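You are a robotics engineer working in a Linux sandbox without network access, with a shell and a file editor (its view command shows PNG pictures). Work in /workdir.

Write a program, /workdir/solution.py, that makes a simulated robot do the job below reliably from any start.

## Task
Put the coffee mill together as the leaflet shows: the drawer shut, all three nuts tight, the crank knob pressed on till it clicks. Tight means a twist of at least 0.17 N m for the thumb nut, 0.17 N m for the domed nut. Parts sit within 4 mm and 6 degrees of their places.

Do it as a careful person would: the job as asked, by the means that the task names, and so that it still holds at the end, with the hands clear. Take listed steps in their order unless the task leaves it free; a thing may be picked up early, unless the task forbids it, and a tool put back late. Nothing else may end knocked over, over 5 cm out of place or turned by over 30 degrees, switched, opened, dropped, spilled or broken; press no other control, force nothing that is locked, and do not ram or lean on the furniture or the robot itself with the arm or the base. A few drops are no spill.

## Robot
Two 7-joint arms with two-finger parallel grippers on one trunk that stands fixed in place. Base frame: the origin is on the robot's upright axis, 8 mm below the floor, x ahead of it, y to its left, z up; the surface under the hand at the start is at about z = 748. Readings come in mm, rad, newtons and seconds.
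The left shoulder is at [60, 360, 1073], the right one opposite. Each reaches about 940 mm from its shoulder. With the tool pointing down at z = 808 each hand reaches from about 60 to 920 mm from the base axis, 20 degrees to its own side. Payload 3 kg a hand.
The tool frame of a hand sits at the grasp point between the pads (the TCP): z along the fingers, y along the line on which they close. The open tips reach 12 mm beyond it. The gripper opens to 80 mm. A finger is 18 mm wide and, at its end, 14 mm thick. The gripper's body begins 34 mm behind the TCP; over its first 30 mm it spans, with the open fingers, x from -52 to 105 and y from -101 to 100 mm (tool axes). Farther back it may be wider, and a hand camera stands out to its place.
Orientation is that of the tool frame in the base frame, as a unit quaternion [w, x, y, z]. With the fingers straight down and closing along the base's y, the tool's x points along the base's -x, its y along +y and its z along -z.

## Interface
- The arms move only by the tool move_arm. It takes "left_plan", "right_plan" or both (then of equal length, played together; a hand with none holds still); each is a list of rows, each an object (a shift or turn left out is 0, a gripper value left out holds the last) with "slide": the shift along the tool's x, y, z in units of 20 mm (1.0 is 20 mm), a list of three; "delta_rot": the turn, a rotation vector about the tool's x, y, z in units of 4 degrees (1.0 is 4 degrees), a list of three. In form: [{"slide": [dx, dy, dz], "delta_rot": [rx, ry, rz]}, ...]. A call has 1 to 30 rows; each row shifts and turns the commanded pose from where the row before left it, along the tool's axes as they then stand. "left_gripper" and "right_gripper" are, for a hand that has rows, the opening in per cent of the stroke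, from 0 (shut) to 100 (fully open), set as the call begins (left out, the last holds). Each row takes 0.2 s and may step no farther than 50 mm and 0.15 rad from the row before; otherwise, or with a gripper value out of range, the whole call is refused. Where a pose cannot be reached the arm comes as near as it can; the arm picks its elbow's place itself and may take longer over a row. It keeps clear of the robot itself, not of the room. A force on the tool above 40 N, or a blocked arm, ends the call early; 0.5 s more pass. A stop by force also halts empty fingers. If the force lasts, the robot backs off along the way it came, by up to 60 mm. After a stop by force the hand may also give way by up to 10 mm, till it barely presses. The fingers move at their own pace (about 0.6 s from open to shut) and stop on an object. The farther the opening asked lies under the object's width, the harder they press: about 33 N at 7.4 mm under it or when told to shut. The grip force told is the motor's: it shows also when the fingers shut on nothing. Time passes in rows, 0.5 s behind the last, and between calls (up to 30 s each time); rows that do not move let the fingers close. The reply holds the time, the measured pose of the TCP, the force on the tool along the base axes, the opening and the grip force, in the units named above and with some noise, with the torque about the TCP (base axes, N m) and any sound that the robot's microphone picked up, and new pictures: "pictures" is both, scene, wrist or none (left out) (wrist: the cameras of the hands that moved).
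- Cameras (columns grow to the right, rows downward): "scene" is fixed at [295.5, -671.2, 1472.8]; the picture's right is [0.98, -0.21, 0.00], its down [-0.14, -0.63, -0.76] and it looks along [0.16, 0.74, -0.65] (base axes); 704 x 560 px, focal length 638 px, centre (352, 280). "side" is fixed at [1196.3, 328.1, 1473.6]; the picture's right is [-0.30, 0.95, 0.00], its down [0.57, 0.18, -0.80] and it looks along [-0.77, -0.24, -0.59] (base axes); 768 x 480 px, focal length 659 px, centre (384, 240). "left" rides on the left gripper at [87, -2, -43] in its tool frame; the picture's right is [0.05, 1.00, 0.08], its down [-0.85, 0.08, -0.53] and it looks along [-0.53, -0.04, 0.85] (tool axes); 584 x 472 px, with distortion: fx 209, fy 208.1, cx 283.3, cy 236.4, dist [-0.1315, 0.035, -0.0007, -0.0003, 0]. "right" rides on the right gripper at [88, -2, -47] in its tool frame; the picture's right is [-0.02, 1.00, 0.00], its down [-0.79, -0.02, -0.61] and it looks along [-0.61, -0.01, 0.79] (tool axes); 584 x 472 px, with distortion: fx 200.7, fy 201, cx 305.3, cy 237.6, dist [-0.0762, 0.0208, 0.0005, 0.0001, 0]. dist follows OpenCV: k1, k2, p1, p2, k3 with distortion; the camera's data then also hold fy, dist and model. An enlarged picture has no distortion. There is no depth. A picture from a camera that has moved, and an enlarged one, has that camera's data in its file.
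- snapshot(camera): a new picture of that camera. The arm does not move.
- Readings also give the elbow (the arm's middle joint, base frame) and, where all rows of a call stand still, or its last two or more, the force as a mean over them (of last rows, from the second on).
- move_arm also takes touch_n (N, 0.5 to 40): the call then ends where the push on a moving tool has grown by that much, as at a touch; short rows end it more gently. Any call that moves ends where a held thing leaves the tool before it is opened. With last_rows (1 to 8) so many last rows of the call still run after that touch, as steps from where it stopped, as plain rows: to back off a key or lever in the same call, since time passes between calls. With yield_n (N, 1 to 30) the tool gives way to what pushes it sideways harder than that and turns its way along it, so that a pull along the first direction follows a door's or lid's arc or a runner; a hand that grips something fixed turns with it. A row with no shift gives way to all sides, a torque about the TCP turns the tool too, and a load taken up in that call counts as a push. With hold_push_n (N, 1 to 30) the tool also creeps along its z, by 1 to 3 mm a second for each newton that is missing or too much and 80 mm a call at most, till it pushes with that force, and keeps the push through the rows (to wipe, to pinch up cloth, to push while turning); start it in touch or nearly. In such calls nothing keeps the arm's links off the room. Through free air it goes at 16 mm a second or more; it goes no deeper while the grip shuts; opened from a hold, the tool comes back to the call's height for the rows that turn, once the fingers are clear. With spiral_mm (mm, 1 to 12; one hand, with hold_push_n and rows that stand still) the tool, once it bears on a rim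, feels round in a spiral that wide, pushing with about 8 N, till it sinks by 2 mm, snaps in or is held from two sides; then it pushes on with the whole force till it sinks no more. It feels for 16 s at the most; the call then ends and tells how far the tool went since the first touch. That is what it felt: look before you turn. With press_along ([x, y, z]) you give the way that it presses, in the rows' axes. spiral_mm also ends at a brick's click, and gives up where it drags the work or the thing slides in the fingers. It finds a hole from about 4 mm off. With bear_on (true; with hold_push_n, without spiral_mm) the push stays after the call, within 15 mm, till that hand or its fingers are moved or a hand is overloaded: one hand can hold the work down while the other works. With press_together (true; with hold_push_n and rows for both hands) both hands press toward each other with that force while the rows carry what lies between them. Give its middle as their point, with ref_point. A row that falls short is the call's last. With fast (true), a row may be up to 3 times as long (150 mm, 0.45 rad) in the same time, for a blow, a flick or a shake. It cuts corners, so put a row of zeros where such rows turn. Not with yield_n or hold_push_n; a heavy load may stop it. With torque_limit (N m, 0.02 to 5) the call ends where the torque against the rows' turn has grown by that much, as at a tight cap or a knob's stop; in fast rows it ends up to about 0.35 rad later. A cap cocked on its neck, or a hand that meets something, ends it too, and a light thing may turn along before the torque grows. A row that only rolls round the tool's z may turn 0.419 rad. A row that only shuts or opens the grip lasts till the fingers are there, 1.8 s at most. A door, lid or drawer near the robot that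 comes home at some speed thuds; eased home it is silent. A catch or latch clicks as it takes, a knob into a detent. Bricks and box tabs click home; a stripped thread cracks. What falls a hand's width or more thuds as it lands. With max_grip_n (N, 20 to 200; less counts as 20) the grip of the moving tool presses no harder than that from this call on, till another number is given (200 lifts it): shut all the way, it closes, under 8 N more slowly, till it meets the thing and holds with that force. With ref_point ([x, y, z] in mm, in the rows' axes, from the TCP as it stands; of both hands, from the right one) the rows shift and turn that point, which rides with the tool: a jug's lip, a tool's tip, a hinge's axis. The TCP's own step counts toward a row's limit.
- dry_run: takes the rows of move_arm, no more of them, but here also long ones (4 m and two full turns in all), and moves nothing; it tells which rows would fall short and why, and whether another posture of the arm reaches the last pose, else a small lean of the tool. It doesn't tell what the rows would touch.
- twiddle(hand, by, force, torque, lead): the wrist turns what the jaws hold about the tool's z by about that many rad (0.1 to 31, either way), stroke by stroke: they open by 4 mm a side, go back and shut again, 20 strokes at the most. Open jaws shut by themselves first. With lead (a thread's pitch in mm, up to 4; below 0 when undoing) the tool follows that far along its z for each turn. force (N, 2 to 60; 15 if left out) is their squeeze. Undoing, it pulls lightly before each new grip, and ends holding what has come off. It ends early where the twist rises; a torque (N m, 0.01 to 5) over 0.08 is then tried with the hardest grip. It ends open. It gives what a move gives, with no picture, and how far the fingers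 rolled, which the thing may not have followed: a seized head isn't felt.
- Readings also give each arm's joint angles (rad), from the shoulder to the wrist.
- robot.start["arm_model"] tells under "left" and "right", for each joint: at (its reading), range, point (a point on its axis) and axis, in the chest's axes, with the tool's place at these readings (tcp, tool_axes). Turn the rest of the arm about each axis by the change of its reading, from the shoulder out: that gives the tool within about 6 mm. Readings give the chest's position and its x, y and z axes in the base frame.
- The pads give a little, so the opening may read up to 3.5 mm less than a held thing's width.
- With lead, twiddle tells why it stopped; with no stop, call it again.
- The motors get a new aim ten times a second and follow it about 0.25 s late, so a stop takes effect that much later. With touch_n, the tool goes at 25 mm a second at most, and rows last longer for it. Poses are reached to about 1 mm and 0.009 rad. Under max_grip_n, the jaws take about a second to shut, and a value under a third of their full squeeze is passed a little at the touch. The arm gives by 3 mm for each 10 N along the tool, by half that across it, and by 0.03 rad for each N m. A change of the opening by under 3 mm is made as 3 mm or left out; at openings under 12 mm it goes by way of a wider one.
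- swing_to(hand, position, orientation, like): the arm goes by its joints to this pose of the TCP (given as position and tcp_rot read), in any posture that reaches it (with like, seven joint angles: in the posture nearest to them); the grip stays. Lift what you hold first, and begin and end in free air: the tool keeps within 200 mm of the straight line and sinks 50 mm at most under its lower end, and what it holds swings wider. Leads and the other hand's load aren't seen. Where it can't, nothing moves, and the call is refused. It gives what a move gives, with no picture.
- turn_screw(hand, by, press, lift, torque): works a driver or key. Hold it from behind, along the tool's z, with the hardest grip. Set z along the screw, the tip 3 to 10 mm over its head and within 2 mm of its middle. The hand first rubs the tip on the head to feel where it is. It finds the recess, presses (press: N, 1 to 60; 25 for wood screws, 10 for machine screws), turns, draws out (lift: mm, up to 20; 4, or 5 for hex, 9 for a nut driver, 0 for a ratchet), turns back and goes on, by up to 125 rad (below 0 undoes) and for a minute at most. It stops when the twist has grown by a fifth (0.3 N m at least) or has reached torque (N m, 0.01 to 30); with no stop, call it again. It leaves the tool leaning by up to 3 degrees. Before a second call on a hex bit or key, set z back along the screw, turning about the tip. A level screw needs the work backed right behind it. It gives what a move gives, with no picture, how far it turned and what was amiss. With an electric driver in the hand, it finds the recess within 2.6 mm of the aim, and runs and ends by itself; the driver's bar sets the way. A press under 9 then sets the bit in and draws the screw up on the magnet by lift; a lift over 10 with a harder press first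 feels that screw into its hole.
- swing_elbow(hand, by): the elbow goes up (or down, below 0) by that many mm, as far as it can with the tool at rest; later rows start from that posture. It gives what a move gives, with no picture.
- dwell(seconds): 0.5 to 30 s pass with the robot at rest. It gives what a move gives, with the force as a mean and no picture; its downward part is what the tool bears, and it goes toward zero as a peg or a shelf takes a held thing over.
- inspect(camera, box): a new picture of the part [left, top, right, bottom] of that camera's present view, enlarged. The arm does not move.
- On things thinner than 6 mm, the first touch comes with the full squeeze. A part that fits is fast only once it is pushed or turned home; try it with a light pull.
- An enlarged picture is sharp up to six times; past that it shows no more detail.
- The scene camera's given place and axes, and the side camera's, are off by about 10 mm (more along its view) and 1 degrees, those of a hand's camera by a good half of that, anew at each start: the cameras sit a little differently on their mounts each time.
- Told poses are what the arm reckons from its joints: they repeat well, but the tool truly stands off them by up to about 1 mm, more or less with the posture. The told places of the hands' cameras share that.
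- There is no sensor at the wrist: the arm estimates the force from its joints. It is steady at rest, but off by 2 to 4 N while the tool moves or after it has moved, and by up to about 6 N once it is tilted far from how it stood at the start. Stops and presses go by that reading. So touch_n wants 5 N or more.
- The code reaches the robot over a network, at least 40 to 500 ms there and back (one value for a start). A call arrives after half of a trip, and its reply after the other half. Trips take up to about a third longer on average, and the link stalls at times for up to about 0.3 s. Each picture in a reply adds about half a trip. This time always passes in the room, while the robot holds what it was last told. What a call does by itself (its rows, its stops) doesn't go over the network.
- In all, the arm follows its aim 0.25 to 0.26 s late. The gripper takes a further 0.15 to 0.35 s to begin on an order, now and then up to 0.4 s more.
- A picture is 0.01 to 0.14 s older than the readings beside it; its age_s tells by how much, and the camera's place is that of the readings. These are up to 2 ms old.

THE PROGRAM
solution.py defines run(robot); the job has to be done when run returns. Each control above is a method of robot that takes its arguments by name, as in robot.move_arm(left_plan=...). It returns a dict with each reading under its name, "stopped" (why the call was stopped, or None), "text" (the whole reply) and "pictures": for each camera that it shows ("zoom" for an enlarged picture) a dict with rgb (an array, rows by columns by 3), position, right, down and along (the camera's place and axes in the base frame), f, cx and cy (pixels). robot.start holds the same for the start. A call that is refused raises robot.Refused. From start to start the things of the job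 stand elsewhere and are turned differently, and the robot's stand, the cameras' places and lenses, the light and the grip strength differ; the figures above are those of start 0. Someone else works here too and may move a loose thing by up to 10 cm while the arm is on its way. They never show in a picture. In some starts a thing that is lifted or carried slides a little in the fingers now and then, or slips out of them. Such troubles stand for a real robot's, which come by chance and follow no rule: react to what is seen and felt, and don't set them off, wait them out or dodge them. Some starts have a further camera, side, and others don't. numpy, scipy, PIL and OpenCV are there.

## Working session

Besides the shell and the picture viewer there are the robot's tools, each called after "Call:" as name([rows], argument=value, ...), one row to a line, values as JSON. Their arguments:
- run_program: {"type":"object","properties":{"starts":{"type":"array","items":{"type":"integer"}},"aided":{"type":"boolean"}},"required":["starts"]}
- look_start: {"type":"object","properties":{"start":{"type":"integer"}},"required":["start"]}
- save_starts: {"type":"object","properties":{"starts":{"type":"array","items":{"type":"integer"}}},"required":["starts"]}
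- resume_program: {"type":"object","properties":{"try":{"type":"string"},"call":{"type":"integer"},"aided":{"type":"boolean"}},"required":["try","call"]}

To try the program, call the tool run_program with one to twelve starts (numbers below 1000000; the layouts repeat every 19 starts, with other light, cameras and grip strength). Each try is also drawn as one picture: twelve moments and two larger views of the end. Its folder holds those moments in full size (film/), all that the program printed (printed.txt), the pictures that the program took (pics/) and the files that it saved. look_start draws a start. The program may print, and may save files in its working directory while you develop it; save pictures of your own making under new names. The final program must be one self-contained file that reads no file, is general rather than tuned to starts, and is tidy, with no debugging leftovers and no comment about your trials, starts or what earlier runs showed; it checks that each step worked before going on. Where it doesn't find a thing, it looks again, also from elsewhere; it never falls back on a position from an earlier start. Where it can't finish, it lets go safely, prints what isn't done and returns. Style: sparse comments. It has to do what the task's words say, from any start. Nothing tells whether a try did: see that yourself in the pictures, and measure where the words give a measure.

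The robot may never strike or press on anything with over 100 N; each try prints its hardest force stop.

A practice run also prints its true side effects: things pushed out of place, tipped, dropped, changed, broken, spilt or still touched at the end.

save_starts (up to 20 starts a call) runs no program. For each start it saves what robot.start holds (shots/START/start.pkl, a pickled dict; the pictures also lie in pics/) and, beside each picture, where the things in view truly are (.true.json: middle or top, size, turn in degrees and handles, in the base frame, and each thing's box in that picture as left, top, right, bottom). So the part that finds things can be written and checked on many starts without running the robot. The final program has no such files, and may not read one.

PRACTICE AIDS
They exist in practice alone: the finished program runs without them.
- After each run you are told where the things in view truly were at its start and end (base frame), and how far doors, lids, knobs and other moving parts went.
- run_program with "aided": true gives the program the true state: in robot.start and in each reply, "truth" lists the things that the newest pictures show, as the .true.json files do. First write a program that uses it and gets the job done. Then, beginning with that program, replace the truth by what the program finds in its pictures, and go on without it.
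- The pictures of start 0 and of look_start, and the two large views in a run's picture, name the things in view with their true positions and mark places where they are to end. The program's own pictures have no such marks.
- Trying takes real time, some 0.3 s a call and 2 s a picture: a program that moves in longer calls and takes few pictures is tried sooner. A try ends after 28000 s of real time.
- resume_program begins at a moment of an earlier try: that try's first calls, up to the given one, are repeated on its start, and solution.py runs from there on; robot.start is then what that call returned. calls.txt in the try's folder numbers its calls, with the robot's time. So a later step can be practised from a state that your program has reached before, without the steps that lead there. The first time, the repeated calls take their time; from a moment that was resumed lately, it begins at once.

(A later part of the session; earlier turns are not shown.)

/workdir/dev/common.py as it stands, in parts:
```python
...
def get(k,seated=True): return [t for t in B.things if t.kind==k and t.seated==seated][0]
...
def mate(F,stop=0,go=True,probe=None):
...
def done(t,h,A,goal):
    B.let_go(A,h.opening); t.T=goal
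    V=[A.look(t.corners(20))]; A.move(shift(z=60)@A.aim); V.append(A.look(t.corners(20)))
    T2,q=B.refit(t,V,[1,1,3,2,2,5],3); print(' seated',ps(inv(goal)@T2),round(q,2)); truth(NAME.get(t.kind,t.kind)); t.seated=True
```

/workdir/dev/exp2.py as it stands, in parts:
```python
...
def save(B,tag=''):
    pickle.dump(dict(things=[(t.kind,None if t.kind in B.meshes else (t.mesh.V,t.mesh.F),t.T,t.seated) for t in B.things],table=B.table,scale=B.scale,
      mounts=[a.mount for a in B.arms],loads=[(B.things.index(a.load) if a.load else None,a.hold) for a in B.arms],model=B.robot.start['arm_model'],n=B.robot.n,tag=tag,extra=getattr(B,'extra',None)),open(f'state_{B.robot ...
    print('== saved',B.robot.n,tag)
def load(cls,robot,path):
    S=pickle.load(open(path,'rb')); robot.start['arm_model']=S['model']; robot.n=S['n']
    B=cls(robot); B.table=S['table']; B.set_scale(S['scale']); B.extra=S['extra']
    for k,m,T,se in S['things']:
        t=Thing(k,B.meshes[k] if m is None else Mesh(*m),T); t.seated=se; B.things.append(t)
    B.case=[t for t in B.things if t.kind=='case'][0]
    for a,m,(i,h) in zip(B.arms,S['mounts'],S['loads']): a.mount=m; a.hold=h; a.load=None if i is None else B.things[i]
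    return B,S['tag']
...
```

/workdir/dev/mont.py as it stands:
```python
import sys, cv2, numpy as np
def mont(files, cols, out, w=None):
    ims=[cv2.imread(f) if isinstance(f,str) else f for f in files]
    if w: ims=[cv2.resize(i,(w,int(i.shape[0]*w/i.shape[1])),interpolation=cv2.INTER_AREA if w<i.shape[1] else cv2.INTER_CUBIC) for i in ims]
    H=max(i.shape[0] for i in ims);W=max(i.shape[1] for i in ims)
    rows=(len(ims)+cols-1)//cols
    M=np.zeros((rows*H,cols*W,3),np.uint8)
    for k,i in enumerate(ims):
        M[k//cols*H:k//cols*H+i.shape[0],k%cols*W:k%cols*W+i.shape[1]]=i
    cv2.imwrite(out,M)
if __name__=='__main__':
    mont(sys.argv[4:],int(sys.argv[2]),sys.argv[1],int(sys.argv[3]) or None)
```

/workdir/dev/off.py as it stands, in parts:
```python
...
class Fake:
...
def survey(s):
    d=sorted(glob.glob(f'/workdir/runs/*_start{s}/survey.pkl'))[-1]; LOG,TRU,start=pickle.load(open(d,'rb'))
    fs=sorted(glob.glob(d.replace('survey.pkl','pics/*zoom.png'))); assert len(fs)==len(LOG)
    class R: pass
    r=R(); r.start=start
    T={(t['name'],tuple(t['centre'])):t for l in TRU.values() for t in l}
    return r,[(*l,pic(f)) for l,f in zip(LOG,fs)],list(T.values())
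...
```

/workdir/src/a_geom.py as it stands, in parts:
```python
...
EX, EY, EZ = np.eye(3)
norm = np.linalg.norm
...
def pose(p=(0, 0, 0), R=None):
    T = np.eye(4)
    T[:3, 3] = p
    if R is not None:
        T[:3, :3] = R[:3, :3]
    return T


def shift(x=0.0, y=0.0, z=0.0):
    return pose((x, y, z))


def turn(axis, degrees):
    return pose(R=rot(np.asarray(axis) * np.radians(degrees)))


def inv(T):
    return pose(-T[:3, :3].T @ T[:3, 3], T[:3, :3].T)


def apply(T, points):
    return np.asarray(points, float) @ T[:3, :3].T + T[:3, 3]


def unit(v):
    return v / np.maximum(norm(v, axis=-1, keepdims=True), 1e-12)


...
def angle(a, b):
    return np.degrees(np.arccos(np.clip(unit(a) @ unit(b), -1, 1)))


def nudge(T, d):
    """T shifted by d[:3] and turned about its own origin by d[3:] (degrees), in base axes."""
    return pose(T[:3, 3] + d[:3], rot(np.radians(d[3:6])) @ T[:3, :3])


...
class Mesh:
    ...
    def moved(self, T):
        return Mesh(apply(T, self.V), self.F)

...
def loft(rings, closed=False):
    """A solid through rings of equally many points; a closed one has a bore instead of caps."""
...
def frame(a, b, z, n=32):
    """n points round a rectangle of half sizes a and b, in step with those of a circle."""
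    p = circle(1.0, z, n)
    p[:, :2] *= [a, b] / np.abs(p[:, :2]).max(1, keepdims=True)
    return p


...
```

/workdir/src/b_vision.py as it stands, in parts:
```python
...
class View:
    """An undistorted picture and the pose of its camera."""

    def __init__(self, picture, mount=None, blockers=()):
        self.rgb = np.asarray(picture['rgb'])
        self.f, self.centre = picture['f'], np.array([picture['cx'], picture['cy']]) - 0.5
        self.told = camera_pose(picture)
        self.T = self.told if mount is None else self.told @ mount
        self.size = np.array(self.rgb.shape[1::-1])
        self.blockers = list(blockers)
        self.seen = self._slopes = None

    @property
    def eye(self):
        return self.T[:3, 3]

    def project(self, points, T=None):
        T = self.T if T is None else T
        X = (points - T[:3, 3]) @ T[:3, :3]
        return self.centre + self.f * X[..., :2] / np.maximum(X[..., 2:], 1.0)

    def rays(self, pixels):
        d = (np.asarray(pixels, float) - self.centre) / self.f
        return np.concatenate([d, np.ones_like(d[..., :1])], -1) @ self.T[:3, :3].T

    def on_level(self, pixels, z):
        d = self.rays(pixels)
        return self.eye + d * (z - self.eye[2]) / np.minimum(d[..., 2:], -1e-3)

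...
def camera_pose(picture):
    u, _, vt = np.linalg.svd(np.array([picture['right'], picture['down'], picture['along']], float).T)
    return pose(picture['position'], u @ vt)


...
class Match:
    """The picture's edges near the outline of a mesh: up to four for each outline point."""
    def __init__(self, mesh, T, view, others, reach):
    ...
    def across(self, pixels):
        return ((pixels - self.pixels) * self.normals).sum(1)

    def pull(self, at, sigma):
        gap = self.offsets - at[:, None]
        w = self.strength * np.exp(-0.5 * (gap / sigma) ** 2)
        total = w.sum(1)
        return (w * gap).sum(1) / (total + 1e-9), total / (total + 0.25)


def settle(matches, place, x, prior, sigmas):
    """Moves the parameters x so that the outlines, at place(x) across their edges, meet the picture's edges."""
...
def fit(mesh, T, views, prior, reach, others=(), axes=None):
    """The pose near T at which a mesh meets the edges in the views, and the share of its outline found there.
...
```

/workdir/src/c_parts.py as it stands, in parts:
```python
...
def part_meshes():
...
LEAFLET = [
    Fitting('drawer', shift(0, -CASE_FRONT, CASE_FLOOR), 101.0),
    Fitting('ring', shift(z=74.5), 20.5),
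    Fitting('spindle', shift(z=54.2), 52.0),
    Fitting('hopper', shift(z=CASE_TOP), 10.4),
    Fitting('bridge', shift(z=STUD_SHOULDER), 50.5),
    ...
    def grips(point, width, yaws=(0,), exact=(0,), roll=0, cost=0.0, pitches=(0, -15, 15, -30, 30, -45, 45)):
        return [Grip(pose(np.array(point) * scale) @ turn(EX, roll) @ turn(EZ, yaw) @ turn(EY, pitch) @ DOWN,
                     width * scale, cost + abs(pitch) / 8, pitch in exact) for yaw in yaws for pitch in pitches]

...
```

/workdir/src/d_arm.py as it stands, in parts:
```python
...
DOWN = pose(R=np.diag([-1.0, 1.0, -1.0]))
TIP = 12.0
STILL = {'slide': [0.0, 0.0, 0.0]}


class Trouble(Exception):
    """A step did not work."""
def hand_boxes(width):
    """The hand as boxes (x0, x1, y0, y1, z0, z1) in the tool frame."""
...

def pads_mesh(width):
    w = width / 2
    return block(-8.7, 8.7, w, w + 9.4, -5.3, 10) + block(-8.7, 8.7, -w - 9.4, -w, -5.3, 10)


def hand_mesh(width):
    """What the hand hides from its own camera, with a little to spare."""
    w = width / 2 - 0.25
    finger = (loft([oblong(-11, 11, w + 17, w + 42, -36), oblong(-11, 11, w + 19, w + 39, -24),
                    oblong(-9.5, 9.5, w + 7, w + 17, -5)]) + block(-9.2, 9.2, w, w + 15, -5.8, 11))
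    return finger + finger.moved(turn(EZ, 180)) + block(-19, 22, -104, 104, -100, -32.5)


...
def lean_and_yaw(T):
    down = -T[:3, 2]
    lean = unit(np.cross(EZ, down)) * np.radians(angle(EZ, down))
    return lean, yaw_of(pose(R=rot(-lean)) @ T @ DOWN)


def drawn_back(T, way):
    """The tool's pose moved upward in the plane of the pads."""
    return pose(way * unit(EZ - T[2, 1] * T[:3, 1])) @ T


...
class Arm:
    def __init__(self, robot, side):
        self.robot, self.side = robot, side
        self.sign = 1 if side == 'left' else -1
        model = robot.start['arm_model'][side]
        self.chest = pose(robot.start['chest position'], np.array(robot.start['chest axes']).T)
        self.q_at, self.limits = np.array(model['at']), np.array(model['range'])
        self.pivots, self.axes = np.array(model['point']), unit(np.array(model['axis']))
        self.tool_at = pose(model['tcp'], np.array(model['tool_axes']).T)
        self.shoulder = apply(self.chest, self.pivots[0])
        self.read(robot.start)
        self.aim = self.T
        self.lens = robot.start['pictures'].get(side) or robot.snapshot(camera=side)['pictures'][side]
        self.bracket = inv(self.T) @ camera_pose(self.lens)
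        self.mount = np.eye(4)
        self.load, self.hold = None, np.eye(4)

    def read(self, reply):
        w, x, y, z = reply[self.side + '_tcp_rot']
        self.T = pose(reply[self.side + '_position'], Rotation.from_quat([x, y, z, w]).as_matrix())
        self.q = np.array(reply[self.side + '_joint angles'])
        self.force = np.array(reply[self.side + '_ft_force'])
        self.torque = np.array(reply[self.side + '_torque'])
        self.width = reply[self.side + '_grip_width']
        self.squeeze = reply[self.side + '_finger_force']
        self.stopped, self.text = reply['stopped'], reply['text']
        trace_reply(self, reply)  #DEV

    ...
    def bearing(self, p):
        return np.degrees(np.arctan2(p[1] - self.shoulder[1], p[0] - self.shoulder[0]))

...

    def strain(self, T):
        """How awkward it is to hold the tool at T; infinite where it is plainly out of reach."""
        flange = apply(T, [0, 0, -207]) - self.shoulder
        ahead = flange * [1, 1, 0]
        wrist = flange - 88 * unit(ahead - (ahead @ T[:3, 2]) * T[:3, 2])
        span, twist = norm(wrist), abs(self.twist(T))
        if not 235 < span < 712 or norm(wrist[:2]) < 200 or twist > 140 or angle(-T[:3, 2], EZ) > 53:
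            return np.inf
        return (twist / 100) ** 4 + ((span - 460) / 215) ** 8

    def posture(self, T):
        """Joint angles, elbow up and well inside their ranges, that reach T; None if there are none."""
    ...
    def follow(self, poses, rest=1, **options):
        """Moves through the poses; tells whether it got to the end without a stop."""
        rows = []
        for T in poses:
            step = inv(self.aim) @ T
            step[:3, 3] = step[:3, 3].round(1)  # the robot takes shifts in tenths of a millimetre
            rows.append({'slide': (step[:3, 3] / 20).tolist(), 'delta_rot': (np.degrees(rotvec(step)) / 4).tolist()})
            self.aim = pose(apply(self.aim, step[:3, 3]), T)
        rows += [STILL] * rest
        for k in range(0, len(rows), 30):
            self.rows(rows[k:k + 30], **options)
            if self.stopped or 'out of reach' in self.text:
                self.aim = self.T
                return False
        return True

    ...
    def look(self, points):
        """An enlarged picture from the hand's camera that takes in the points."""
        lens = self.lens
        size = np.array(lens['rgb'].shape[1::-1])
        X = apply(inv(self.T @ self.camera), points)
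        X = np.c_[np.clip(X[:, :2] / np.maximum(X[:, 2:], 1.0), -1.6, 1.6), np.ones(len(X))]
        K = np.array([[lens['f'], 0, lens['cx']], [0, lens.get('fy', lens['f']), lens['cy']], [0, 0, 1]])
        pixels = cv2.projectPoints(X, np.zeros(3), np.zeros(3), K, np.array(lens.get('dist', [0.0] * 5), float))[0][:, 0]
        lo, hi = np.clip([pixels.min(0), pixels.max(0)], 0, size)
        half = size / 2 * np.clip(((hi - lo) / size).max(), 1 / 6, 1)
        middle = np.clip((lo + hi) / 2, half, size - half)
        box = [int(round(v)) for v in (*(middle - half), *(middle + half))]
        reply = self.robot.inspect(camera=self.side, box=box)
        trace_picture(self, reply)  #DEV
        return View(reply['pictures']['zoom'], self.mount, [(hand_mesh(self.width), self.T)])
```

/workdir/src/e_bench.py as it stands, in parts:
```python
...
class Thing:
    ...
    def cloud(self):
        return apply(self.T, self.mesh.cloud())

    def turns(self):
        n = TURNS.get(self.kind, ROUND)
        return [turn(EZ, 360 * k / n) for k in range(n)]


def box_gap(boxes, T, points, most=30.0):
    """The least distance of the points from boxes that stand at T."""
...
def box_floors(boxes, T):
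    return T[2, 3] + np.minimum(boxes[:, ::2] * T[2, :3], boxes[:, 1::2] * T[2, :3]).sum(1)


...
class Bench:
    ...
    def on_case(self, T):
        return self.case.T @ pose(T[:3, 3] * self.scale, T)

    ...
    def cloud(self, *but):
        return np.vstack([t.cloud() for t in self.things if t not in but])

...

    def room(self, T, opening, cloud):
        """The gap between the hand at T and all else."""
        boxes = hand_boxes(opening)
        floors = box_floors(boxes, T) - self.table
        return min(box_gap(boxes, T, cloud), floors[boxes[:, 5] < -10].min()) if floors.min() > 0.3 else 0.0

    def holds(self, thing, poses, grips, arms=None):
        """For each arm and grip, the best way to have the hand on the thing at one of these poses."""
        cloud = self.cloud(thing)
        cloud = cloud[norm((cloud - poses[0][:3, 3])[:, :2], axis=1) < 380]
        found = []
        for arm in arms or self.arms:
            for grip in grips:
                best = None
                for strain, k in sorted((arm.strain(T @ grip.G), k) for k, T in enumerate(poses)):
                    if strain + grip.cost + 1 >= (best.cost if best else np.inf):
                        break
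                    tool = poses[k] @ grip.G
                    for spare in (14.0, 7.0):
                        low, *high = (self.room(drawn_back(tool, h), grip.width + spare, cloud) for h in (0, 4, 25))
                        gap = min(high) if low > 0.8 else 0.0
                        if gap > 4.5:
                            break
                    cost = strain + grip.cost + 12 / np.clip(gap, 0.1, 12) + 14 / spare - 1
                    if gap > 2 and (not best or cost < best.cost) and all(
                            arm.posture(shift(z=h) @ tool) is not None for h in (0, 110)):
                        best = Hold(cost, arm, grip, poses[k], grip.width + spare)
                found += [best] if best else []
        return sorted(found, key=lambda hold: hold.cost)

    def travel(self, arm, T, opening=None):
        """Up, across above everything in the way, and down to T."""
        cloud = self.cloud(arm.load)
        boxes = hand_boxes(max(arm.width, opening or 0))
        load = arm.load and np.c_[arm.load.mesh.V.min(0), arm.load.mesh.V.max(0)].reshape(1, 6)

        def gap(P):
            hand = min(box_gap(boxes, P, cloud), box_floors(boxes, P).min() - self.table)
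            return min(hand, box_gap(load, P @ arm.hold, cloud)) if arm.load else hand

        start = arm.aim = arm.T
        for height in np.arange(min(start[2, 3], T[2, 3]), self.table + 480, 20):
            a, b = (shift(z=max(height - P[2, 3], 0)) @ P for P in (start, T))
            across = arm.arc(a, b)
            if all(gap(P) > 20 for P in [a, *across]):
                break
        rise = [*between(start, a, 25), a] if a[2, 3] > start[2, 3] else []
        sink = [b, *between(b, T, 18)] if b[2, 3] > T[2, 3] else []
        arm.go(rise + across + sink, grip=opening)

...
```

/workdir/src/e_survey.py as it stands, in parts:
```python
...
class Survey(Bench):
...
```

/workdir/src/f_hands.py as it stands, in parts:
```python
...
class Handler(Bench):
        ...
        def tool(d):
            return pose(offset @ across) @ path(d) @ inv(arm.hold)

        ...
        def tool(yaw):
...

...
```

View /workdir/v/a.png

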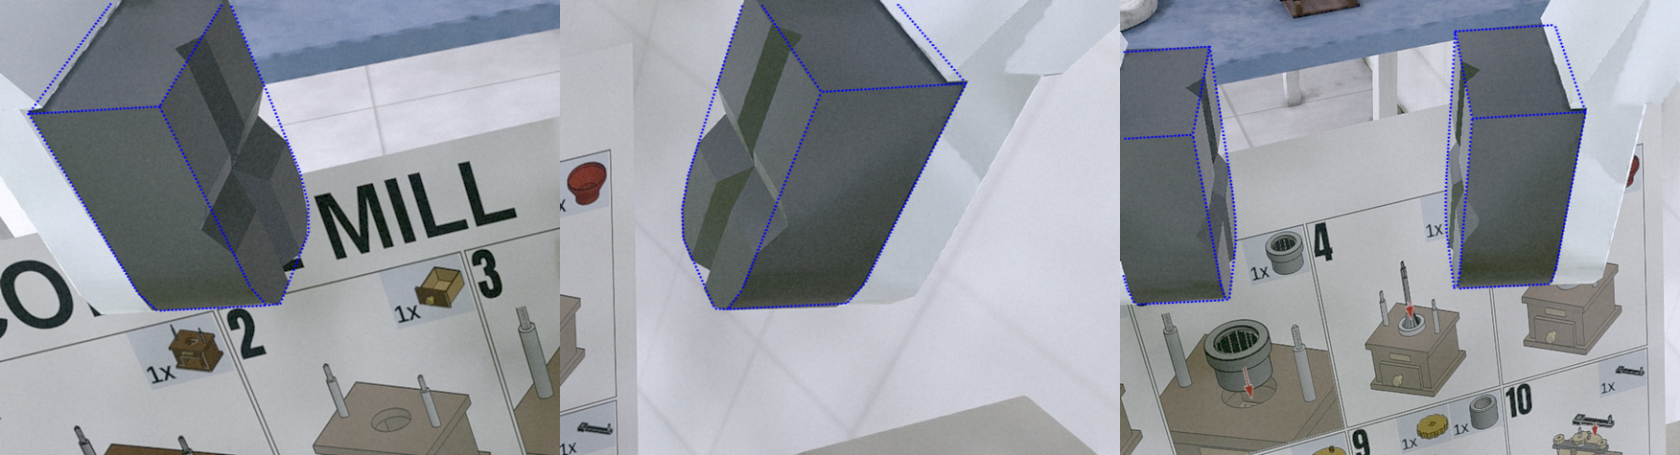

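```bash
cd /workdir && python3 - <<'E'
s=open('src/d_arm.py').read()
a=s.index('def pads_mesh'); b=s.index('def hand_mesh')
s=s[:a]+'''def pads_mesh(width):
    def face(y):
        half = np.array([[5.4, y, 12.25], [7.7, y, 10.9], [8.77, y, 8.5], [8.77, y, -5.2]])
        return np.vstack([half, half[::-1] * [-1, 1, 1]])

    pad = loft([face(width / 2), face(width / 2 + 9.45)])
    return pad + pad.moved(turn(EZ, 180))


'''+s[b:]
open('src/d_arm.py','w').write(s)
E
cat > dev/t2.py <<'E'
exec(open('/workdir/dev/off.py').read())
mesh=part_meshes()['case']
for s in (16,18,25,2,4,12):
  r,L,TRU=survey(s); B=Survey(r); AR={a.side:a for a in B.arms}
  T,sc,M,TS=pickle.load(open(f'/workdir/dev/cal_{s}.pkl','rb'))
  S=[Sighting(AR[l[1]],View(l[4],None,[(hand_mesh(l[3]),l[2])]),mesh,t,None) for l,t in zip([l for l in L if l[0]=='case'],TS)]
  for l in L:
    if l[0] in('pad','pad2'):
        v=View(l[4],M[l[1]]); m=pads_mesh(l[3]); T1,q=fit(m,l[2],[v],[1,1,1,0,0,.5],2); S.append(Sighting(AR[l[1]],v,m,T1,l[2]))
  matches=[Match(x.mesh,x.T,x.view,x.view.blockers,3.0) for x in S]
  for pr,pf in ((1e-3,1e-3),(.15,1e-3),(1e-3,1.),(.15,1)):
    prior=np.r_[30,30,10,5,3,[4,4,9,.8,.8,.8,.5,.5,.5,pr,pr,.3,pf,pf]*2]
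    def place(x):
        case=nudge(T,np.r_[x[:3],0,0,x[3]]); own=dict(zip(B.arms,x[5:].reshape(2,14))); out=[]
        for z,m in zip(S,matches):
            d=own[z.arm]; P=apply(nudge(case,d[6:12]),m.points*(1+x[4]/100)) if z.tool is None else apply(z.tool@shift(*d[12:]),m.points)
            out.append(m.across(z.view.project(P,z.view.told@nudge(np.eye(4),d))))
        return out
    x=settle(matches,place,np.zeros(33),prior,[100,40,12,4,2,1.3,1])
    Q=np.array([m.pull(a,.5)[1].mean() for m,a in zip(matches,place(x))])
    print(s,pr,pf,x[2:5],x[11:19],x[25:],Q[:8].mean().round(3),Q[8:].mean().round(3))
E
python3 dev/t2.py
```

```text
16 0.001 0.001 [ 0.31 -0.62  0.71] [-0.45  0.7  -0.29 -0.   -0.   -0.03 -0.   -0.  ] [ 0.45 -0.7   0.29 -0.   -0.    0.03  0.   -0.  ] 0.526 0.418
16 0.15 0.001 [ 0.32 -0.65  0.7 ] [-0.47  0.68 -0.29 -0.15 -0.01 -0.02 -0.   -0.  ] [ 0.47 -0.68  0.29 -0.13 -0.04  0.01  0.   -0.  ] 0.536 0.417
16 0.001 1.0 [ 0.54 -0.57  0.68] [-0.52  0.71 -0.29 -0.    0.    0.   -0.5  -0.46] [ 0.52 -0.71  0.29 -0.    0.   -0.    0.27 -1.28] 0.556 0.443
16 0.15 1 [ 0.71 -0.58  0.63] [-0.47  0.68 -0.28 -0.11  0.03 -0.   -0.56 -0.44] [ 0.47 -0.68  0.29 -0.04  0.07 -0.    0.17 -1.29] 0.558 0.444
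18 0.001 0.001 [ 0.26  0.35 -1.8 ] [ 0.11  0.24  0.11 -0.   -0.    0.17 -0.   -0.  ] [-0.11 -0.24 -0.11 -0.   -0.   -0.17  0.   -0.  ] 0.568 0.442
18 0.15 0.001 [ 0.38  0.34 -1.84] [ 0.03  0.22  0.1  -0.07 -0.09  0.18 -0.   -0.  ] [-0.03 -0.22 -0.1  -0.05 -0.18 -0.18  0.   -0.  ] 0.568 0.443
18 0.001 1.0 [ 0.18  0.39 -1.77] [ 0.04  0.24  0.17 -0.   -0.    0.18 -0.22 -0.55] [-0.04 -0.24 -0.17 -0.   -0.   -0.18  0.19 -0.23] 0.572 0.446
18 0.15 1 [ 0.17  0.37 -1.78] [-0.04  0.24  0.18 -0.04 -0.12  0.19 -0.21 -0.55] [ 0.04 -0.24 -0.18 -0.03 -0.19 -0.19  0.3  -0.22] 0.576 0.447
25 0.001 0.001 [-0.71 -0.    4.28] [-0.16 -0.15 -0.06  0.    0.   -0.01  0.   -0.  ] [ 0.16  0.15  0.06  0.    0.    0.01 -0.    0.  ] 0.597 0.422
25 0.15 0.001 [-0.73  0.02  4.28] [-0.14 -0.22 -0.07  0.03  0.05 -0.03  0.   -0.  ] [ 0.14  0.22  0.06  0.12  0.06  0.03 -0.    0.  ] 0.604 0.422
25 0.001 1.0 [ 0.06 -0.06  4.05] [-0.11 -0.01 -0.06  0.    0.    0.06 -0.16 -0.12] [ 0.11  0.01  0.06  0.    0.   -0.06 -0.35  0.82] 0.614 0.435
25 0.15 1 [ 0.19 -0.04  4.01] [-0.08 -0.04 -0.05  0.03  0.05  0.04 -0.24 -0.13] [ 0.08  0.04  0.05  0.08  0.07 -0.04 -0.39  0.78] 0.618 0.436
2 0.001 0.001 [0.52 0.04 3.96] [-0.05 -0.02  0.38 -0.    0.   -0.02  0.    0.  ] [ 0.05  0.02 -0.38 -0.    0.    0.02 -0.    0.  ] 0.574 0.452
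2 0.15 0.001 [0.44 0.04 3.99] [-0.1  -0.01  0.37  0.01  0.07 -0.03  0.    0.  ] [ 0.1   0.01 -0.37 -0.01  0.02  0.03 -0.    0.  ] 0.576 0.453
2 0.001 1.0 [0.71 0.01 3.91] [ 0.01  0.06  0.33 -0.    0.   -0.01  0.27  0.16] [-0.01 -0.06 -0.33 -0.    0.    0.01 -0.39  0.39] 0.583 0.458
2 0.15 1 [0.78 0.01 3.89] [ 0.    0.11  0.33 -0.01  0.03 -0.01  0.21  0.16] [-0.   -0.11 -0.33 -0.05  0.01  0.01 -0.44  0.4 ] 0.583 0.458
4 0.001 0.001 [-0.21 -0.01  4.35] [-0.06 -0.11  0.3  -0.    0.   -0.07 -0.   -0.  ] [ 0.06  0.11 -0.3  -0.    0.    0.07  0.    0.  ] 0.541 0.435
4 0.15 0.001 [-0.28 -0.    4.37] [-0.02 -0.08  0.29 -0.    0.01 -0.08 -0.   -0.  ] [ 0.02  0.08 -0.3  -0.06  0.07  0.08  0.    0.  ] 0.542 0.435
4 0.001 1.0 [ 0.18 -0.02  4.24] [-0.03 -0.08  0.41  0.    0.   -0.04 -0.72 -0.08] [ 0.03  0.08 -0.41 -0.    0.    0.04  0.21  0.21] 0.558 0.44
4 0.15 1 [ 0.22 -0.02  4.23] [-0.06 -0.02  0.42  0.01  0.08 -0.04 -0.79 -0.08] [ 0.06  0.02 -0.42 -0.05  0.03  0.04  0.17  0.22] 0.559 0.44
12 0.001 0.001 [-0.15 -0.27  0.44] [ 0.2   0.14 -0.35 -0.   -0.   -0.01 -0.   -0.  ] [-0.2  -0.14  0.35 -0.    0.    0.01  0.   -0.  ] 0.598 0.434
12 0.15 0.001 [-0.15 -0.29  0.44] [ 0.22  0.14 -0.35 -0.1  -0.   -0.01 -0.   -0.  ] [-0.22 -0.14  0.35 -0.11  0.01  0.01  0.   -0.  ] 0.605 0.434
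12 0.001 1.0 [-0.48 -0.19  0.54] [ 0.18  0.08 -0.32 -0.    0.   -0.03 -0.17 -0.29] [-0.18 -0.08  0.31 -0.    0.    0.03  0.4  -0.36] 0.617 0.446
12 0.15 1 [-0.42 -0.21  0.52] [ 0.19  0.09 -0.32 -0.06  0.01 -0.03 -0.18 -0.28] [-0.19 -0.09  0.32 -0.07  0.02  0.03  0.35 -0.35] 0.621 0.446
```

```bash
cd /workdir
python3 - <<'E'
import re
s=open('src/d_arm.py').read()
s=s.replace('''        self.read(robot.start)
        self.aim = self.T
        self.lens = robot.start['pictures'].get(side) or robot.snapshot(camera=side)['pictures'][side]
        self.bracket = inv(self.T) @ camera_pose(self.lens)
        self.mount = np.eye(4)
''','''        # what the told poses are off by: in base axes, in the tool's and in the camera's
        self.drift = self.offset = self.mount = np.eye(4)
        self.read(robot.start)
        self.aim = self.T
        self.lens = robot.start['pictures'].get(side) or robot.snapshot(camera=side)['pictures'][side]
        self.bracket = inv(self.T) @ camera_pose(self.lens)
''')
s=s.replace("        self.T = pose(reply[self.side + '_position']","        self.told = pose(reply[self.side + '_position']")
s=s.replace('''    @property
    def camera(self):
        """The camera's pose in the tool frame."""
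        return self.bracket @ self.mount
''','''    @property
    def T(self):
        return self.drift @ self.told @ self.offset

    @property
    def camera(self):
        """The camera's pose in the tool frame."""
        return inv(self.offset) @ self.bracket @ self.mount
''')
s=s.replace('''    def strain(self, T):
        """How awkward it is to hold the tool at T; infinite where it is plainly out of reach."""
        flange = apply(T, [0, 0, -207]) - self.shoulder
        ahead = flange * [1, 1, 0]
        wrist = flange - 88 * unit(ahead - (ahead @ T[:3, 2]) * T[:3, 2])
''','''    def wrist(self, T):
        """The wrist's frame with the tool at T: x toward the hand, z as the tool's."""
        flange, z = apply(T, [0, 0, -207]), T[:3, 2]
        y = unit(np.cross(z, (flange - self.shoulder) * [1, 1, 0]))
        return pose(flange, np.c_[np.cross(y, z), y, z]) @ shift(-88)

    def bulk(self, T, opening):
        """The hand, the wrist and the forearm, as (boxes, pose)."""
        wrist = self.wrist(T)
        back = self.shoulder - wrist[:3, 3]
        bend = np.arccos(np.clip((393 ** 2 + back @ back - 327 ** 2) / (2 * 393 * norm(back)), -1, 1))
        rise = 90 - angle(back, EZ) + np.degrees(bend)
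        forearm = pose(wrist[:3, 3]) @ turn(EZ, self.bearing(wrist[:3, 3])) @ turn(EY, rise)
        return [(hand_boxes(opening), T), (WRIST_BOX, wrist), (FOREARM_BOX, forearm)]

    def strain(self, T):
        """How awkward it is to hold the tool at T; infinite where it is plainly out of reach."""
        flange = apply(T, [0, 0, -207]) - self.shoulder
        ahead = flange * [1, 1, 0]
        wrist = flange - 88 * unit(ahead - (ahead @ T[:3, 2]) * T[:3, 2])
''')
s=s.replace("STILL = {'slide': [0.0, 0.0, 0.0]}\n","STILL = {'slide': [0.0, 0.0, 0.0]}\nWRIST_BOX = np.array([[-70, 88, -120, 120, -70, 62]])\nFOREARM_BOX = np.array([[-300, 0, -120, 120, -58, 58]])\n")
s=s.replace('''            step = inv(self.aim) @ T
''','''            step = self.offset @ inv(self.aim) @ T @ inv(self.offset)
''')
s=s.replace("            self.aim = pose(apply(self.aim, step[:3, 3]), T)\n","            self.aim = pose((self.aim @ inv(self.offset) @ step @ self.offset)[:3, 3], T)\n")
s=s.replace("        return View(reply['pictures']['zoom'], self.mount, [(hand_mesh(self.width), self.T)])\n",'''        return self.view(reply['pictures']['zoom'], self.told, self.width)

    def view(self, picture, told, width):
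        view = View(picture, [(hand_mesh(width), self.drift @ told @ self.offset)])
        view.T, view.source = self.drift @ view.T @ self.mount, (picture, told, width)
        return view
''')
open('src/d_arm.py','w').write(s)
s=open('src/b_vision.py').read()
s=s.replace("def __init__(self, picture, mount=None, blockers=()):","def __init__(self, picture, blockers=()):")
s=s.replace("""        self.told = camera_pose(picture)
        self.T = self.told if mount is None else self.told @ mount
""","""        self.T = camera_pose(picture)
""")
s=s.replace("self.seen = self._slopes = None","self.source = self.seen = self._slopes = None")
open('src/b_vision.py','w').write(s)
s=open('src/e_bench.py').read()
a=s.index("    def room("); b=s.index("    def holds(")
s=s[:a]+'''    def room(self, arm, T, opening, cloud):
        """The gap between the arm, with its tool at T, and all else; the fingertips may come right down to the table."""
        gap = 30.0
        for boxes, at in arm.bulk(T, opening):
            floors = box_floors(boxes, at) - self.table
            tips = (boxes[:, 4] > -13) & (floors > 0.3)
            gap = box_gap(boxes, at, cloud, min(gap, floors[~tips].min()))
        return gap

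'''+s[b:]
s=s.replace("self.room(drawn_back(tool, h)","self.room(arm, drawn_back(tool, h)")
s=s.replace("""        boxes = hand_boxes(max(arm.width, opening or 0))
""","""        width = max(arm.width, opening or 0)
""")
s=s.replace("hand = min(box_gap(boxes, P, cloud), box_floors(boxes, P).min() - self.table)","hand = min(self.room(arm, P, width, cloud), P[2, 3] - TIP - self.table)")
open('src/e_bench.py','w').write(s)
E
cat > dev/steps.py <<'E'
RES='020_start0/state_495'
exec(open('/workdir/dev/common.py').read())
for i in (10,11):
    F=LEAFLET[i]; t,h,A,goal=mate(F); done(t,h,A,goal); save(B,i)
F=LEAFLET[12]; t,h,A,goal=mate(F,stop=7); B.extra=(A.side,h.opening,goal); save(B,12)
E
cp dev/steps.py dev/steps_b.py; python3 build.py dev/trace.py dev/exp2.py; ls runs/020_start0 | head -30; grep -n "stroke\|mate thumb" runs/020_start0/printed.txt | head -20
```

```text
1241 lines
calls.txt
film
film.png
fit
hover_361.jpg
hover_413.jpg
hover_449.jpg
hover_490.jpg
pics
printed.txt
solution.py
state_392.pkl
state_413.pkl
state_418.pkl
state_449.pkl
state_454.pkl
state_490.pkl
state_495.pkl
10:mate thumb nut 6.512810747409543 [-1.8 -0.6  5.3]
11:   stroke 114 5.1 22.6 [-3.8 -0.5  1. ] [ 0.03 -0.03  0.31]
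12:   stroke 270 4.2 21.8 [ 0.6 -2.3 -4. ] [ 0.12 -0.06  0.2 ]
13:   stroke 270 3.2 22.6 [0.3 2.2 0.3] [-0.01  0.    0.26]
14:   stroke 270 2.3 21.8 [ 2.9  1.  -1.4] [0.25 0.03 0.28]
15:   stroke 270 1.4 22.6 [2.9 1.6 0.5] [ 0.13 -0.03  0.06]
17:   stroke 178 0.7 21.8 [ 0.6 -1.9 -1.4] [0.18 0.04 0.22]
18:   stroke 92 0.4 21.8 [-3.4  1.3  1.5] [ 0.07 -0.07  0.29]
19:   stroke 270 -0.5 22.6 [0.9 1.2 0.5] [0.25 0.01 0.18]
20:   stroke 270 -1.4 21.8 [ 1.7  0.8 -1.6] [-0.12 -0.13  0.14]
21:   stroke 270 -2.4 22.6 [ 0.4 -2.   0. ] [ 0.25 -0.1   0.18]
22:   stroke 270 -3.3 21.8 [ 3.4  0.4 -0.1] [0.   0.12 0.3 ]
24:   stroke 124 -3.8 22.6 [-0.6 -2.1 -1.1] [ 0.08 -0.03  0.14]
26:   stroke 27 -3.8 22.3 [-0.3 -2.4 -0.7] [ 0.16 -0.02  0.39]
```

Call:
resume_program(try="020_start0", call=495, aided=true)

```text
start 0: the program crashed; ended at 899 s after 2 calls; force stops 0; side effects: none; picture: runs/024_start0/film.png
truly, at the start (base frame, mm): mill case middle [518.0, 129.0, 829.0], turned -87.0 degrees; grounds drawer middle [349.0, 480.0, 771.0], turned 56.0 degrees; burr ring middle [494.0, 494.0, 764.0], turned -21.0 degrees; burr spindle middle [474.0, 357.0, 818.0], turned 75.0 degrees; bean hopper middle [331.0, 234.0, 771.0], turned -78.0 degrees; bridge bar middle [586.0, -109.0, 765.0], turned -116.0 degrees; half lid middle [371.0, -138.0, 760.0], turned -104.0 degrees; half lid middle [730.0, -178.0, 760.0], turned -74.0 degrees; spacer sleeve middle [336.0, -11.0, 754.0], turned 142.0 degrees; setting ring middle [647.0, 134.0, 752.0], turned -1.0 degrees; crank arm middle [301.0, 41.0, 760.0], turned -98.0 degrees; thumb nut middle [667.0, 73.0, 754.0], turned 68.0 degrees; thumb nut middle [616.0, -193.0, 754.0], turned 39.0 degrees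; domed nut middle [665.0, -218.0, 757.0], turned 74.0 degrees; crank knob middle [476.0, -273.0, 762.0], turned -137.0 degrees; parts rest middle [563.0, -98.0, 754.0], turned -116.0 degrees
truly, at the end (base frame, mm): mill case middle [520.0, 129.0, 829.0], turned -87.0 degrees; grounds drawer middle [499.0, 128.0, 783.0], turned -87.0 degrees; burr ring middle [521.0, 129.0, 838.0], turned -48.0 degrees; burr spindle middle [521.0, 129.0, 872.0], turned 16.0 degrees; bean hopper middle [521.0, 130.0, 867.0], turned -102.0 degrees; bridge bar middle [521.0, 129.0, 895.0], turned -87.0 degrees; half lid middle [552.0, 131.0, 897.0], turned -87.0 degrees; half lid middle [490.0, 128.0, 897.0], turned 94.0 degrees; spacer sleeve middle [520.0, 129.0, 905.0], turned 178.0 degrees; setting ring middle [647.0, 134.0, 752.0], turned -1.0 degrees; crank arm middle [301.0, 41.0, 760.0], turned -98.0 degrees; thumb nut middle [517.0, 188.0, 905.0], turned 106.0 degrees; thumb nut middle [524.0, 70.0, 905.0], turned 109.0 degrees; domed nut middle [665.0, -218.0, 757.0], turned 74.0 degrees; crank knob middle [476.0, -273.0, 762.0], turned -137.0 degrees; spindle holder middle [489.0, 286.0, 759.0], turned -61.0 degrees
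   > 897.9 left 4.93 times; it has an f, cx and cy of its own
   > 897.9 right 4.93 times; it has an f, cx and cy of its own
Traceback (most recent call last):
  File "solution.py", line 1241, in run
    exec(open('/workdir/dev/steps.py').read(),{**globals(),'robot':Counted(robot)})
    ~~~~^^^^^^^^^^^^^^^^^^^^^^^^^^^^^^^^^^^^^^^^^^^^^^^^^^^^^^^^^^^^^^^^^^^^^^^^^^^
  File "<string>", line 4, in <module>
  File "<string>", line 11, in mate
  File "solution.py", line 1121, in fetch
    pick, place = self.detour(thing, picks, places)
                  ~~~~~~~~~~~^^^^^^^^^^^^^^^^^^^^^^
  File "solution.py", line 1109, in detour
    raise Trouble(f'found no way to take the {thing.kind}')
<run_path>.Trouble: found no way to take the setting ring
```

```bash
cd /workdir && cat > dev/t2.py <<'E'
exec(open('/workdir/dev/off.py').read())
r=Fake(0); r.n=0
B,tag=load(Handler,r,'/workdir/runs/020_start0/state_495.pkl')
t=[t for t in B.things if t.kind=='setting ring'][0]
for A in B.arms:
  for g in B.grips[t.kind]:
    for S in t.turns():
        T=t.T@S@g.G
        if A.strain(T)<20:
            G=[[round(box_gap(b,at,o.cloud())) for b,at in A.bulk(T,g.width+14)] for o in B.things if o is not t]
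            if np.min(G)>0: print(A.side,round(A.strain(T),1),np.degrees(lean_and_yaw(T)[0]),round(lean_and_yaw(T)[1]),np.min(G,0),B.room(A,T,g.width+14,B.cloud(t)),A.posture(T))
print([(h.arm.side,h.cost) for h in B.holds(t,[t.T@S for S in t.turns()],B.grips[t.kind])])
g0=B.on_case(LEAFLET[10].seat)
print([(h.arm.side,h.cost) for h in B.holds(t,[g0@S for S in t.turns()],[g for g in B.grips[t.kind] if g.exact])])
E
python3 dev/t2.py
```

```text
[]
[('left', np.float64(1.040037288151983)), ('right', np.float64(1.1324905943028463)), ('right', np.float64(1.1578819185046951)), ('left', np.float64(1.1683918182582786)), ('left', np.float64(1.3049041095527727)), ('right', np.float64(1.319481027764112))]
```

```bash
cd /workdir && python3 - <<'E'
s=open('dev/t2.py').read()
s=s.replace("if np.min(G)>0: print","if np.min(G,0)[1:].min()>0 or abs(T[2,2])>.99: print").replace(",B.room(A,T,g.width+14,B.cloud(t)),A.posture(T))",",[o.kind for o,g in zip([o for o in B.things if o is not t],G) if min(g)<3])")
open('dev/t2.py','w').write(s)
E
python3 dev/t2.py | head -60
```

```text
left 0.2 [ 0. -0.  0.] 0 [0 0 1] ['case', 'drawer', 'ring', 'spindle', 'hopper', 'lid', 'lid', 'sleeve', 'thumb nut', 'thumb nut']
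left 1.7 [ 0. -0.  0.] 180 [8 0 1] ['case', 'spindle', 'lid', 'lid', 'sleeve', 'thumb nut', 'thumb nut']
left 0.0 [ 0. -0.  0.] -90 [0 0 1] ['case', 'drawer', 'ring', 'spindle', 'hopper', 'bridge', 'lid', 'lid', 'sleeve', 'thumb nut', 'thumb nut']
left 1.8 [ 0.1 15.  -0. ] 180 [ 0  4 25] ['leaflet']
left 0.2 [ 0.1 15.  -0. ] 0 [ 0  4 25] ['case', 'hopper']
left 2.3 [ 0.21 30.   -0.  ] 180 [ 0 30 30] ['leaflet']
left 0.6 [ 0.21 30.   -0.  ] 0 [ 0 30 30] ['case']
left 0.8 [ 0. -0.  0.] 30 [0 0 1] ['case', 'drawer', 'spindle', 'hopper', 'lid', 'lid', 'sleeve', 'thumb nut', 'thumb nut']
left 0.5 [ 0. -0.  0.] -150 [0 0 1] ['case', 'spindle', 'hopper', 'lid', 'lid', 'sleeve', 'thumb nut', 'thumb nut']
left 0.0 [ 0. -0.  0.] -60 [0 0 1] ['case', 'drawer', 'ring', 'spindle', 'hopper', 'bridge', 'lid', 'lid', 'sleeve', 'thumb nut', 'thumb nut']
left 0.8 [-14.82  26.08   0.  ] -150 [ 0 21 30] ['leaflet']
left 0.8 [-14.82  26.08   0.  ] 30 [ 0 21 30] ['case']
left 0.2 [26.08 14.82 -0.  ] -60 [ 0 13 30] ['case', 'drawer']
left 1.6 [39.13 22.23 -0.  ] -60 [ 0 30 24] ['case']
left 2.5 [ 0. -0.  0.] 60 [0 0 1] ['case', 'drawer', 'spindle', 'hopper', 'lid', 'lid', 'sleeve', 'thumb nut', 'thumb nut']
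left 0.1 [ 0. -0.  0.] -120 [0 0 1] ['case', 'drawer', 'spindle', 'hopper', 'lid', 'lid', 'sleeve', 'thumb nut', 'thumb nut']
left 0.0 [ 0. -0.  0.] -30 [0 0 1] ['case', 'drawer', 'spindle', 'hopper', 'lid', 'lid', 'sleeve', 'thumb nut', 'thumb nut']
left 0.2 [-25.88  15.18   0.  ] -120 [ 0 20  5] ['case', 'leaflet']
left 1.9 [-25.88  15.18   0.  ] 60 [ 0 20  5] ['case']
left 0.6 [15.18 25.88 -0.  ] -30 [ 0 30 30] ['case']
right 2.1 [ 0. -0.  0.] 0 [0 0 1] ['case', 'drawer', 'ring', 'spindle', 'hopper', 'lid', 'lid', 'sleeve', 'thumb nut', 'thumb nut']
right 1.5 [ 0. -0.  0.] 90 [0 0 1] ['case', 'drawer', 'ring', 'spindle', 'hopper', 'bridge', 'lid', 'lid', 'sleeve', 'thumb nut', 'thumb nut']
right 2.3 [ 0. -0.  0.] 180 [8 0 1] ['case', 'spindle', 'lid', 'lid', 'sleeve', 'thumb nut', 'thumb nut']
right 1.6 [ 0. -0.  0.] 30 [0 0 1] ['case', 'drawer', 'spindle', 'hopper', 'lid', 'lid', 'sleeve', 'thumb nut', 'thumb nut']
right 1.5 [ 0. -0.  0.] 120 [0 0 1] ['case', 'drawer', 'ring', 'spindle', 'hopper', 'bridge', 'lid', 'lid', 'sleeve', 'thumb nut', 'thumb nut']
right 3.9 [ 0. -0.  0.] -150 [0 0 1] ['case', 'spindle', 'hopper', 'lid', 'lid', 'sleeve', 'thumb nut', 'thumb nut']
right 1.5 [39.13 22.23 -0.  ] 120 [ 0 21 15] ['case']
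right 4.8 [39.13 22.23 -0.  ] -60 [ 0 21 15] ['case']
right 1.5 [ 0. -0.  0.] 60 [0 0 1] ['case', 'drawer', 'spindle', 'hopper', 'lid', 'lid', 'sleeve', 'thumb nut', 'thumb nut']
right 1.7 [ 0. -0.  0.] 150 [0 0 1] ['case', 'spindle', 'hopper', 'lid', 'lid', 'sleeve', 'thumb nut', 'thumb nut']
right 3.3 [ 0. -0.  0.] -30 [0 0 1] ['case', 'drawer', 'spindle', 'hopper', 'lid', 'lid', 'sleeve', 'thumb nut', 'thumb nut']
[]
[('left', np.float64(1.040037288151983)), ('right', np.float64(1.1324905943028463)), ('right', np.float64(1.1578819185046951)), ('left', np.float64(1.1683918182582786)), ('left', np.float64(1.3049041095527727)), ('right', np.float64(1.319481027764112))]
```

View /workdir/runs/024_start0/film.png

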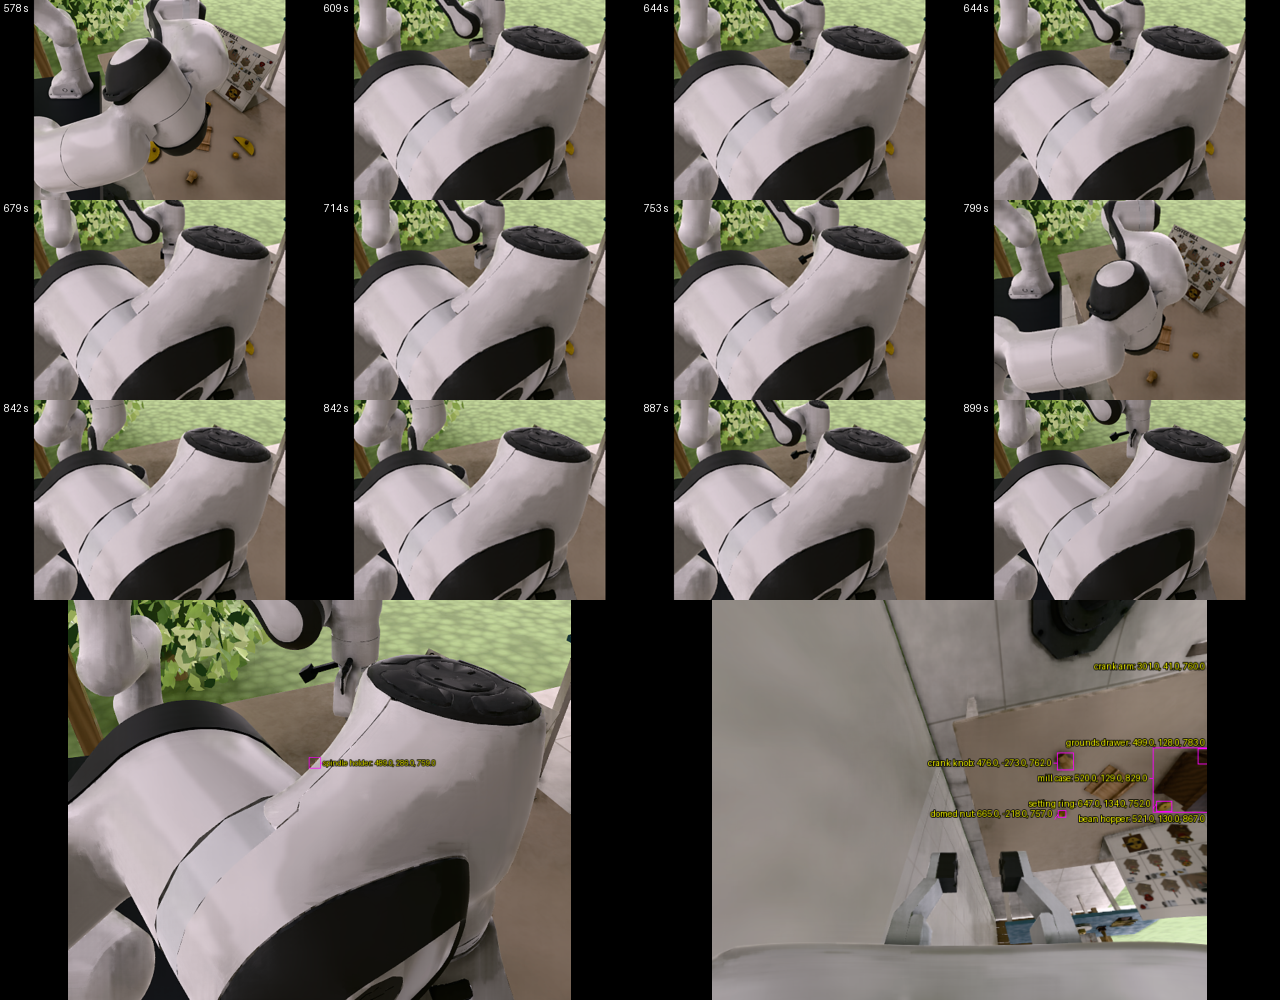

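```bash
cd /workdir
cat > dev/t2.py <<'E'
exec(open('/workdir/dev/off.py').read())
r=Fake(0); r.n=0
B,tag=load(Handler,r,'/workdir/runs/020_start0/state_495.pkl')
t=[t for t in B.things if t.kind=='setting ring'][0]; C=B.cloud(t); O=[]
for A in B.arms:
  for yaw in range(0,360,10):
    for p in range(-45,46,5):
        T=t.T@shift(z=14)@turn(EZ,yaw)@turn(EY,p)@DOWN
        if A.strain(T)<20:
            G=[round(box_gap(b,at,C),1) for b,at in A.bulk(T,46)]; O.append((min(G),A.side,yaw,p,G,A.posture(T) is not None))
for o in sorted(O)[-6:]: print(o)
E
python3 dev/t2.py
```

```text
(np.float64(4.2), 'left', 320, 35, [np.float64(4.2), 30.0, 30.0], True)
(np.float64(4.4), 'left', 0, 35, [np.float64(4.4), np.float64(15.6), 30.0], True)
(np.float64(5.0), 'left', 40, 35, [np.float64(5.0), np.float64(9.7), 30.0], True)
(np.float64(6.0), 'left', 20, 35, [np.float64(6.1), np.float64(6.0), 30.0], True)
(np.float64(6.4), 'left', 30, 35, [np.float64(6.4), np.float64(6.4), 30.0], True)
(np.float64(6.8), 'left', 10, 35, [np.float64(6.8), np.float64(9.5), 30.0], True)
```

```bash
cd /workdir && sed -i "s|^for i in (10,11):|B.grips['setting ring'].append(Grip(shift(z=14)@turn(EZ,30)@turn(EY,35)@DOWN,37.3,4,False))\nfor i in (10,11):|" dev/steps.py && cat dev/steps.py
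```

```text
RES='020_start0/state_495'
exec(open('/workdir/dev/common.py').read())
B.grips['setting ring'].append(Grip(shift(z=14)@turn(EZ,30)@turn(EY,35)@DOWN,37.3,4,False))
for i in (10,11):
    F=LEAFLET[i]; t,h,A,goal=mate(F); done(t,h,A,goal); save(B,i)
F=LEAFLET[12]; t,h,A,goal=mate(F,stop=7); B.extra=(A.side,h.opening,goal); save(B,12)
```

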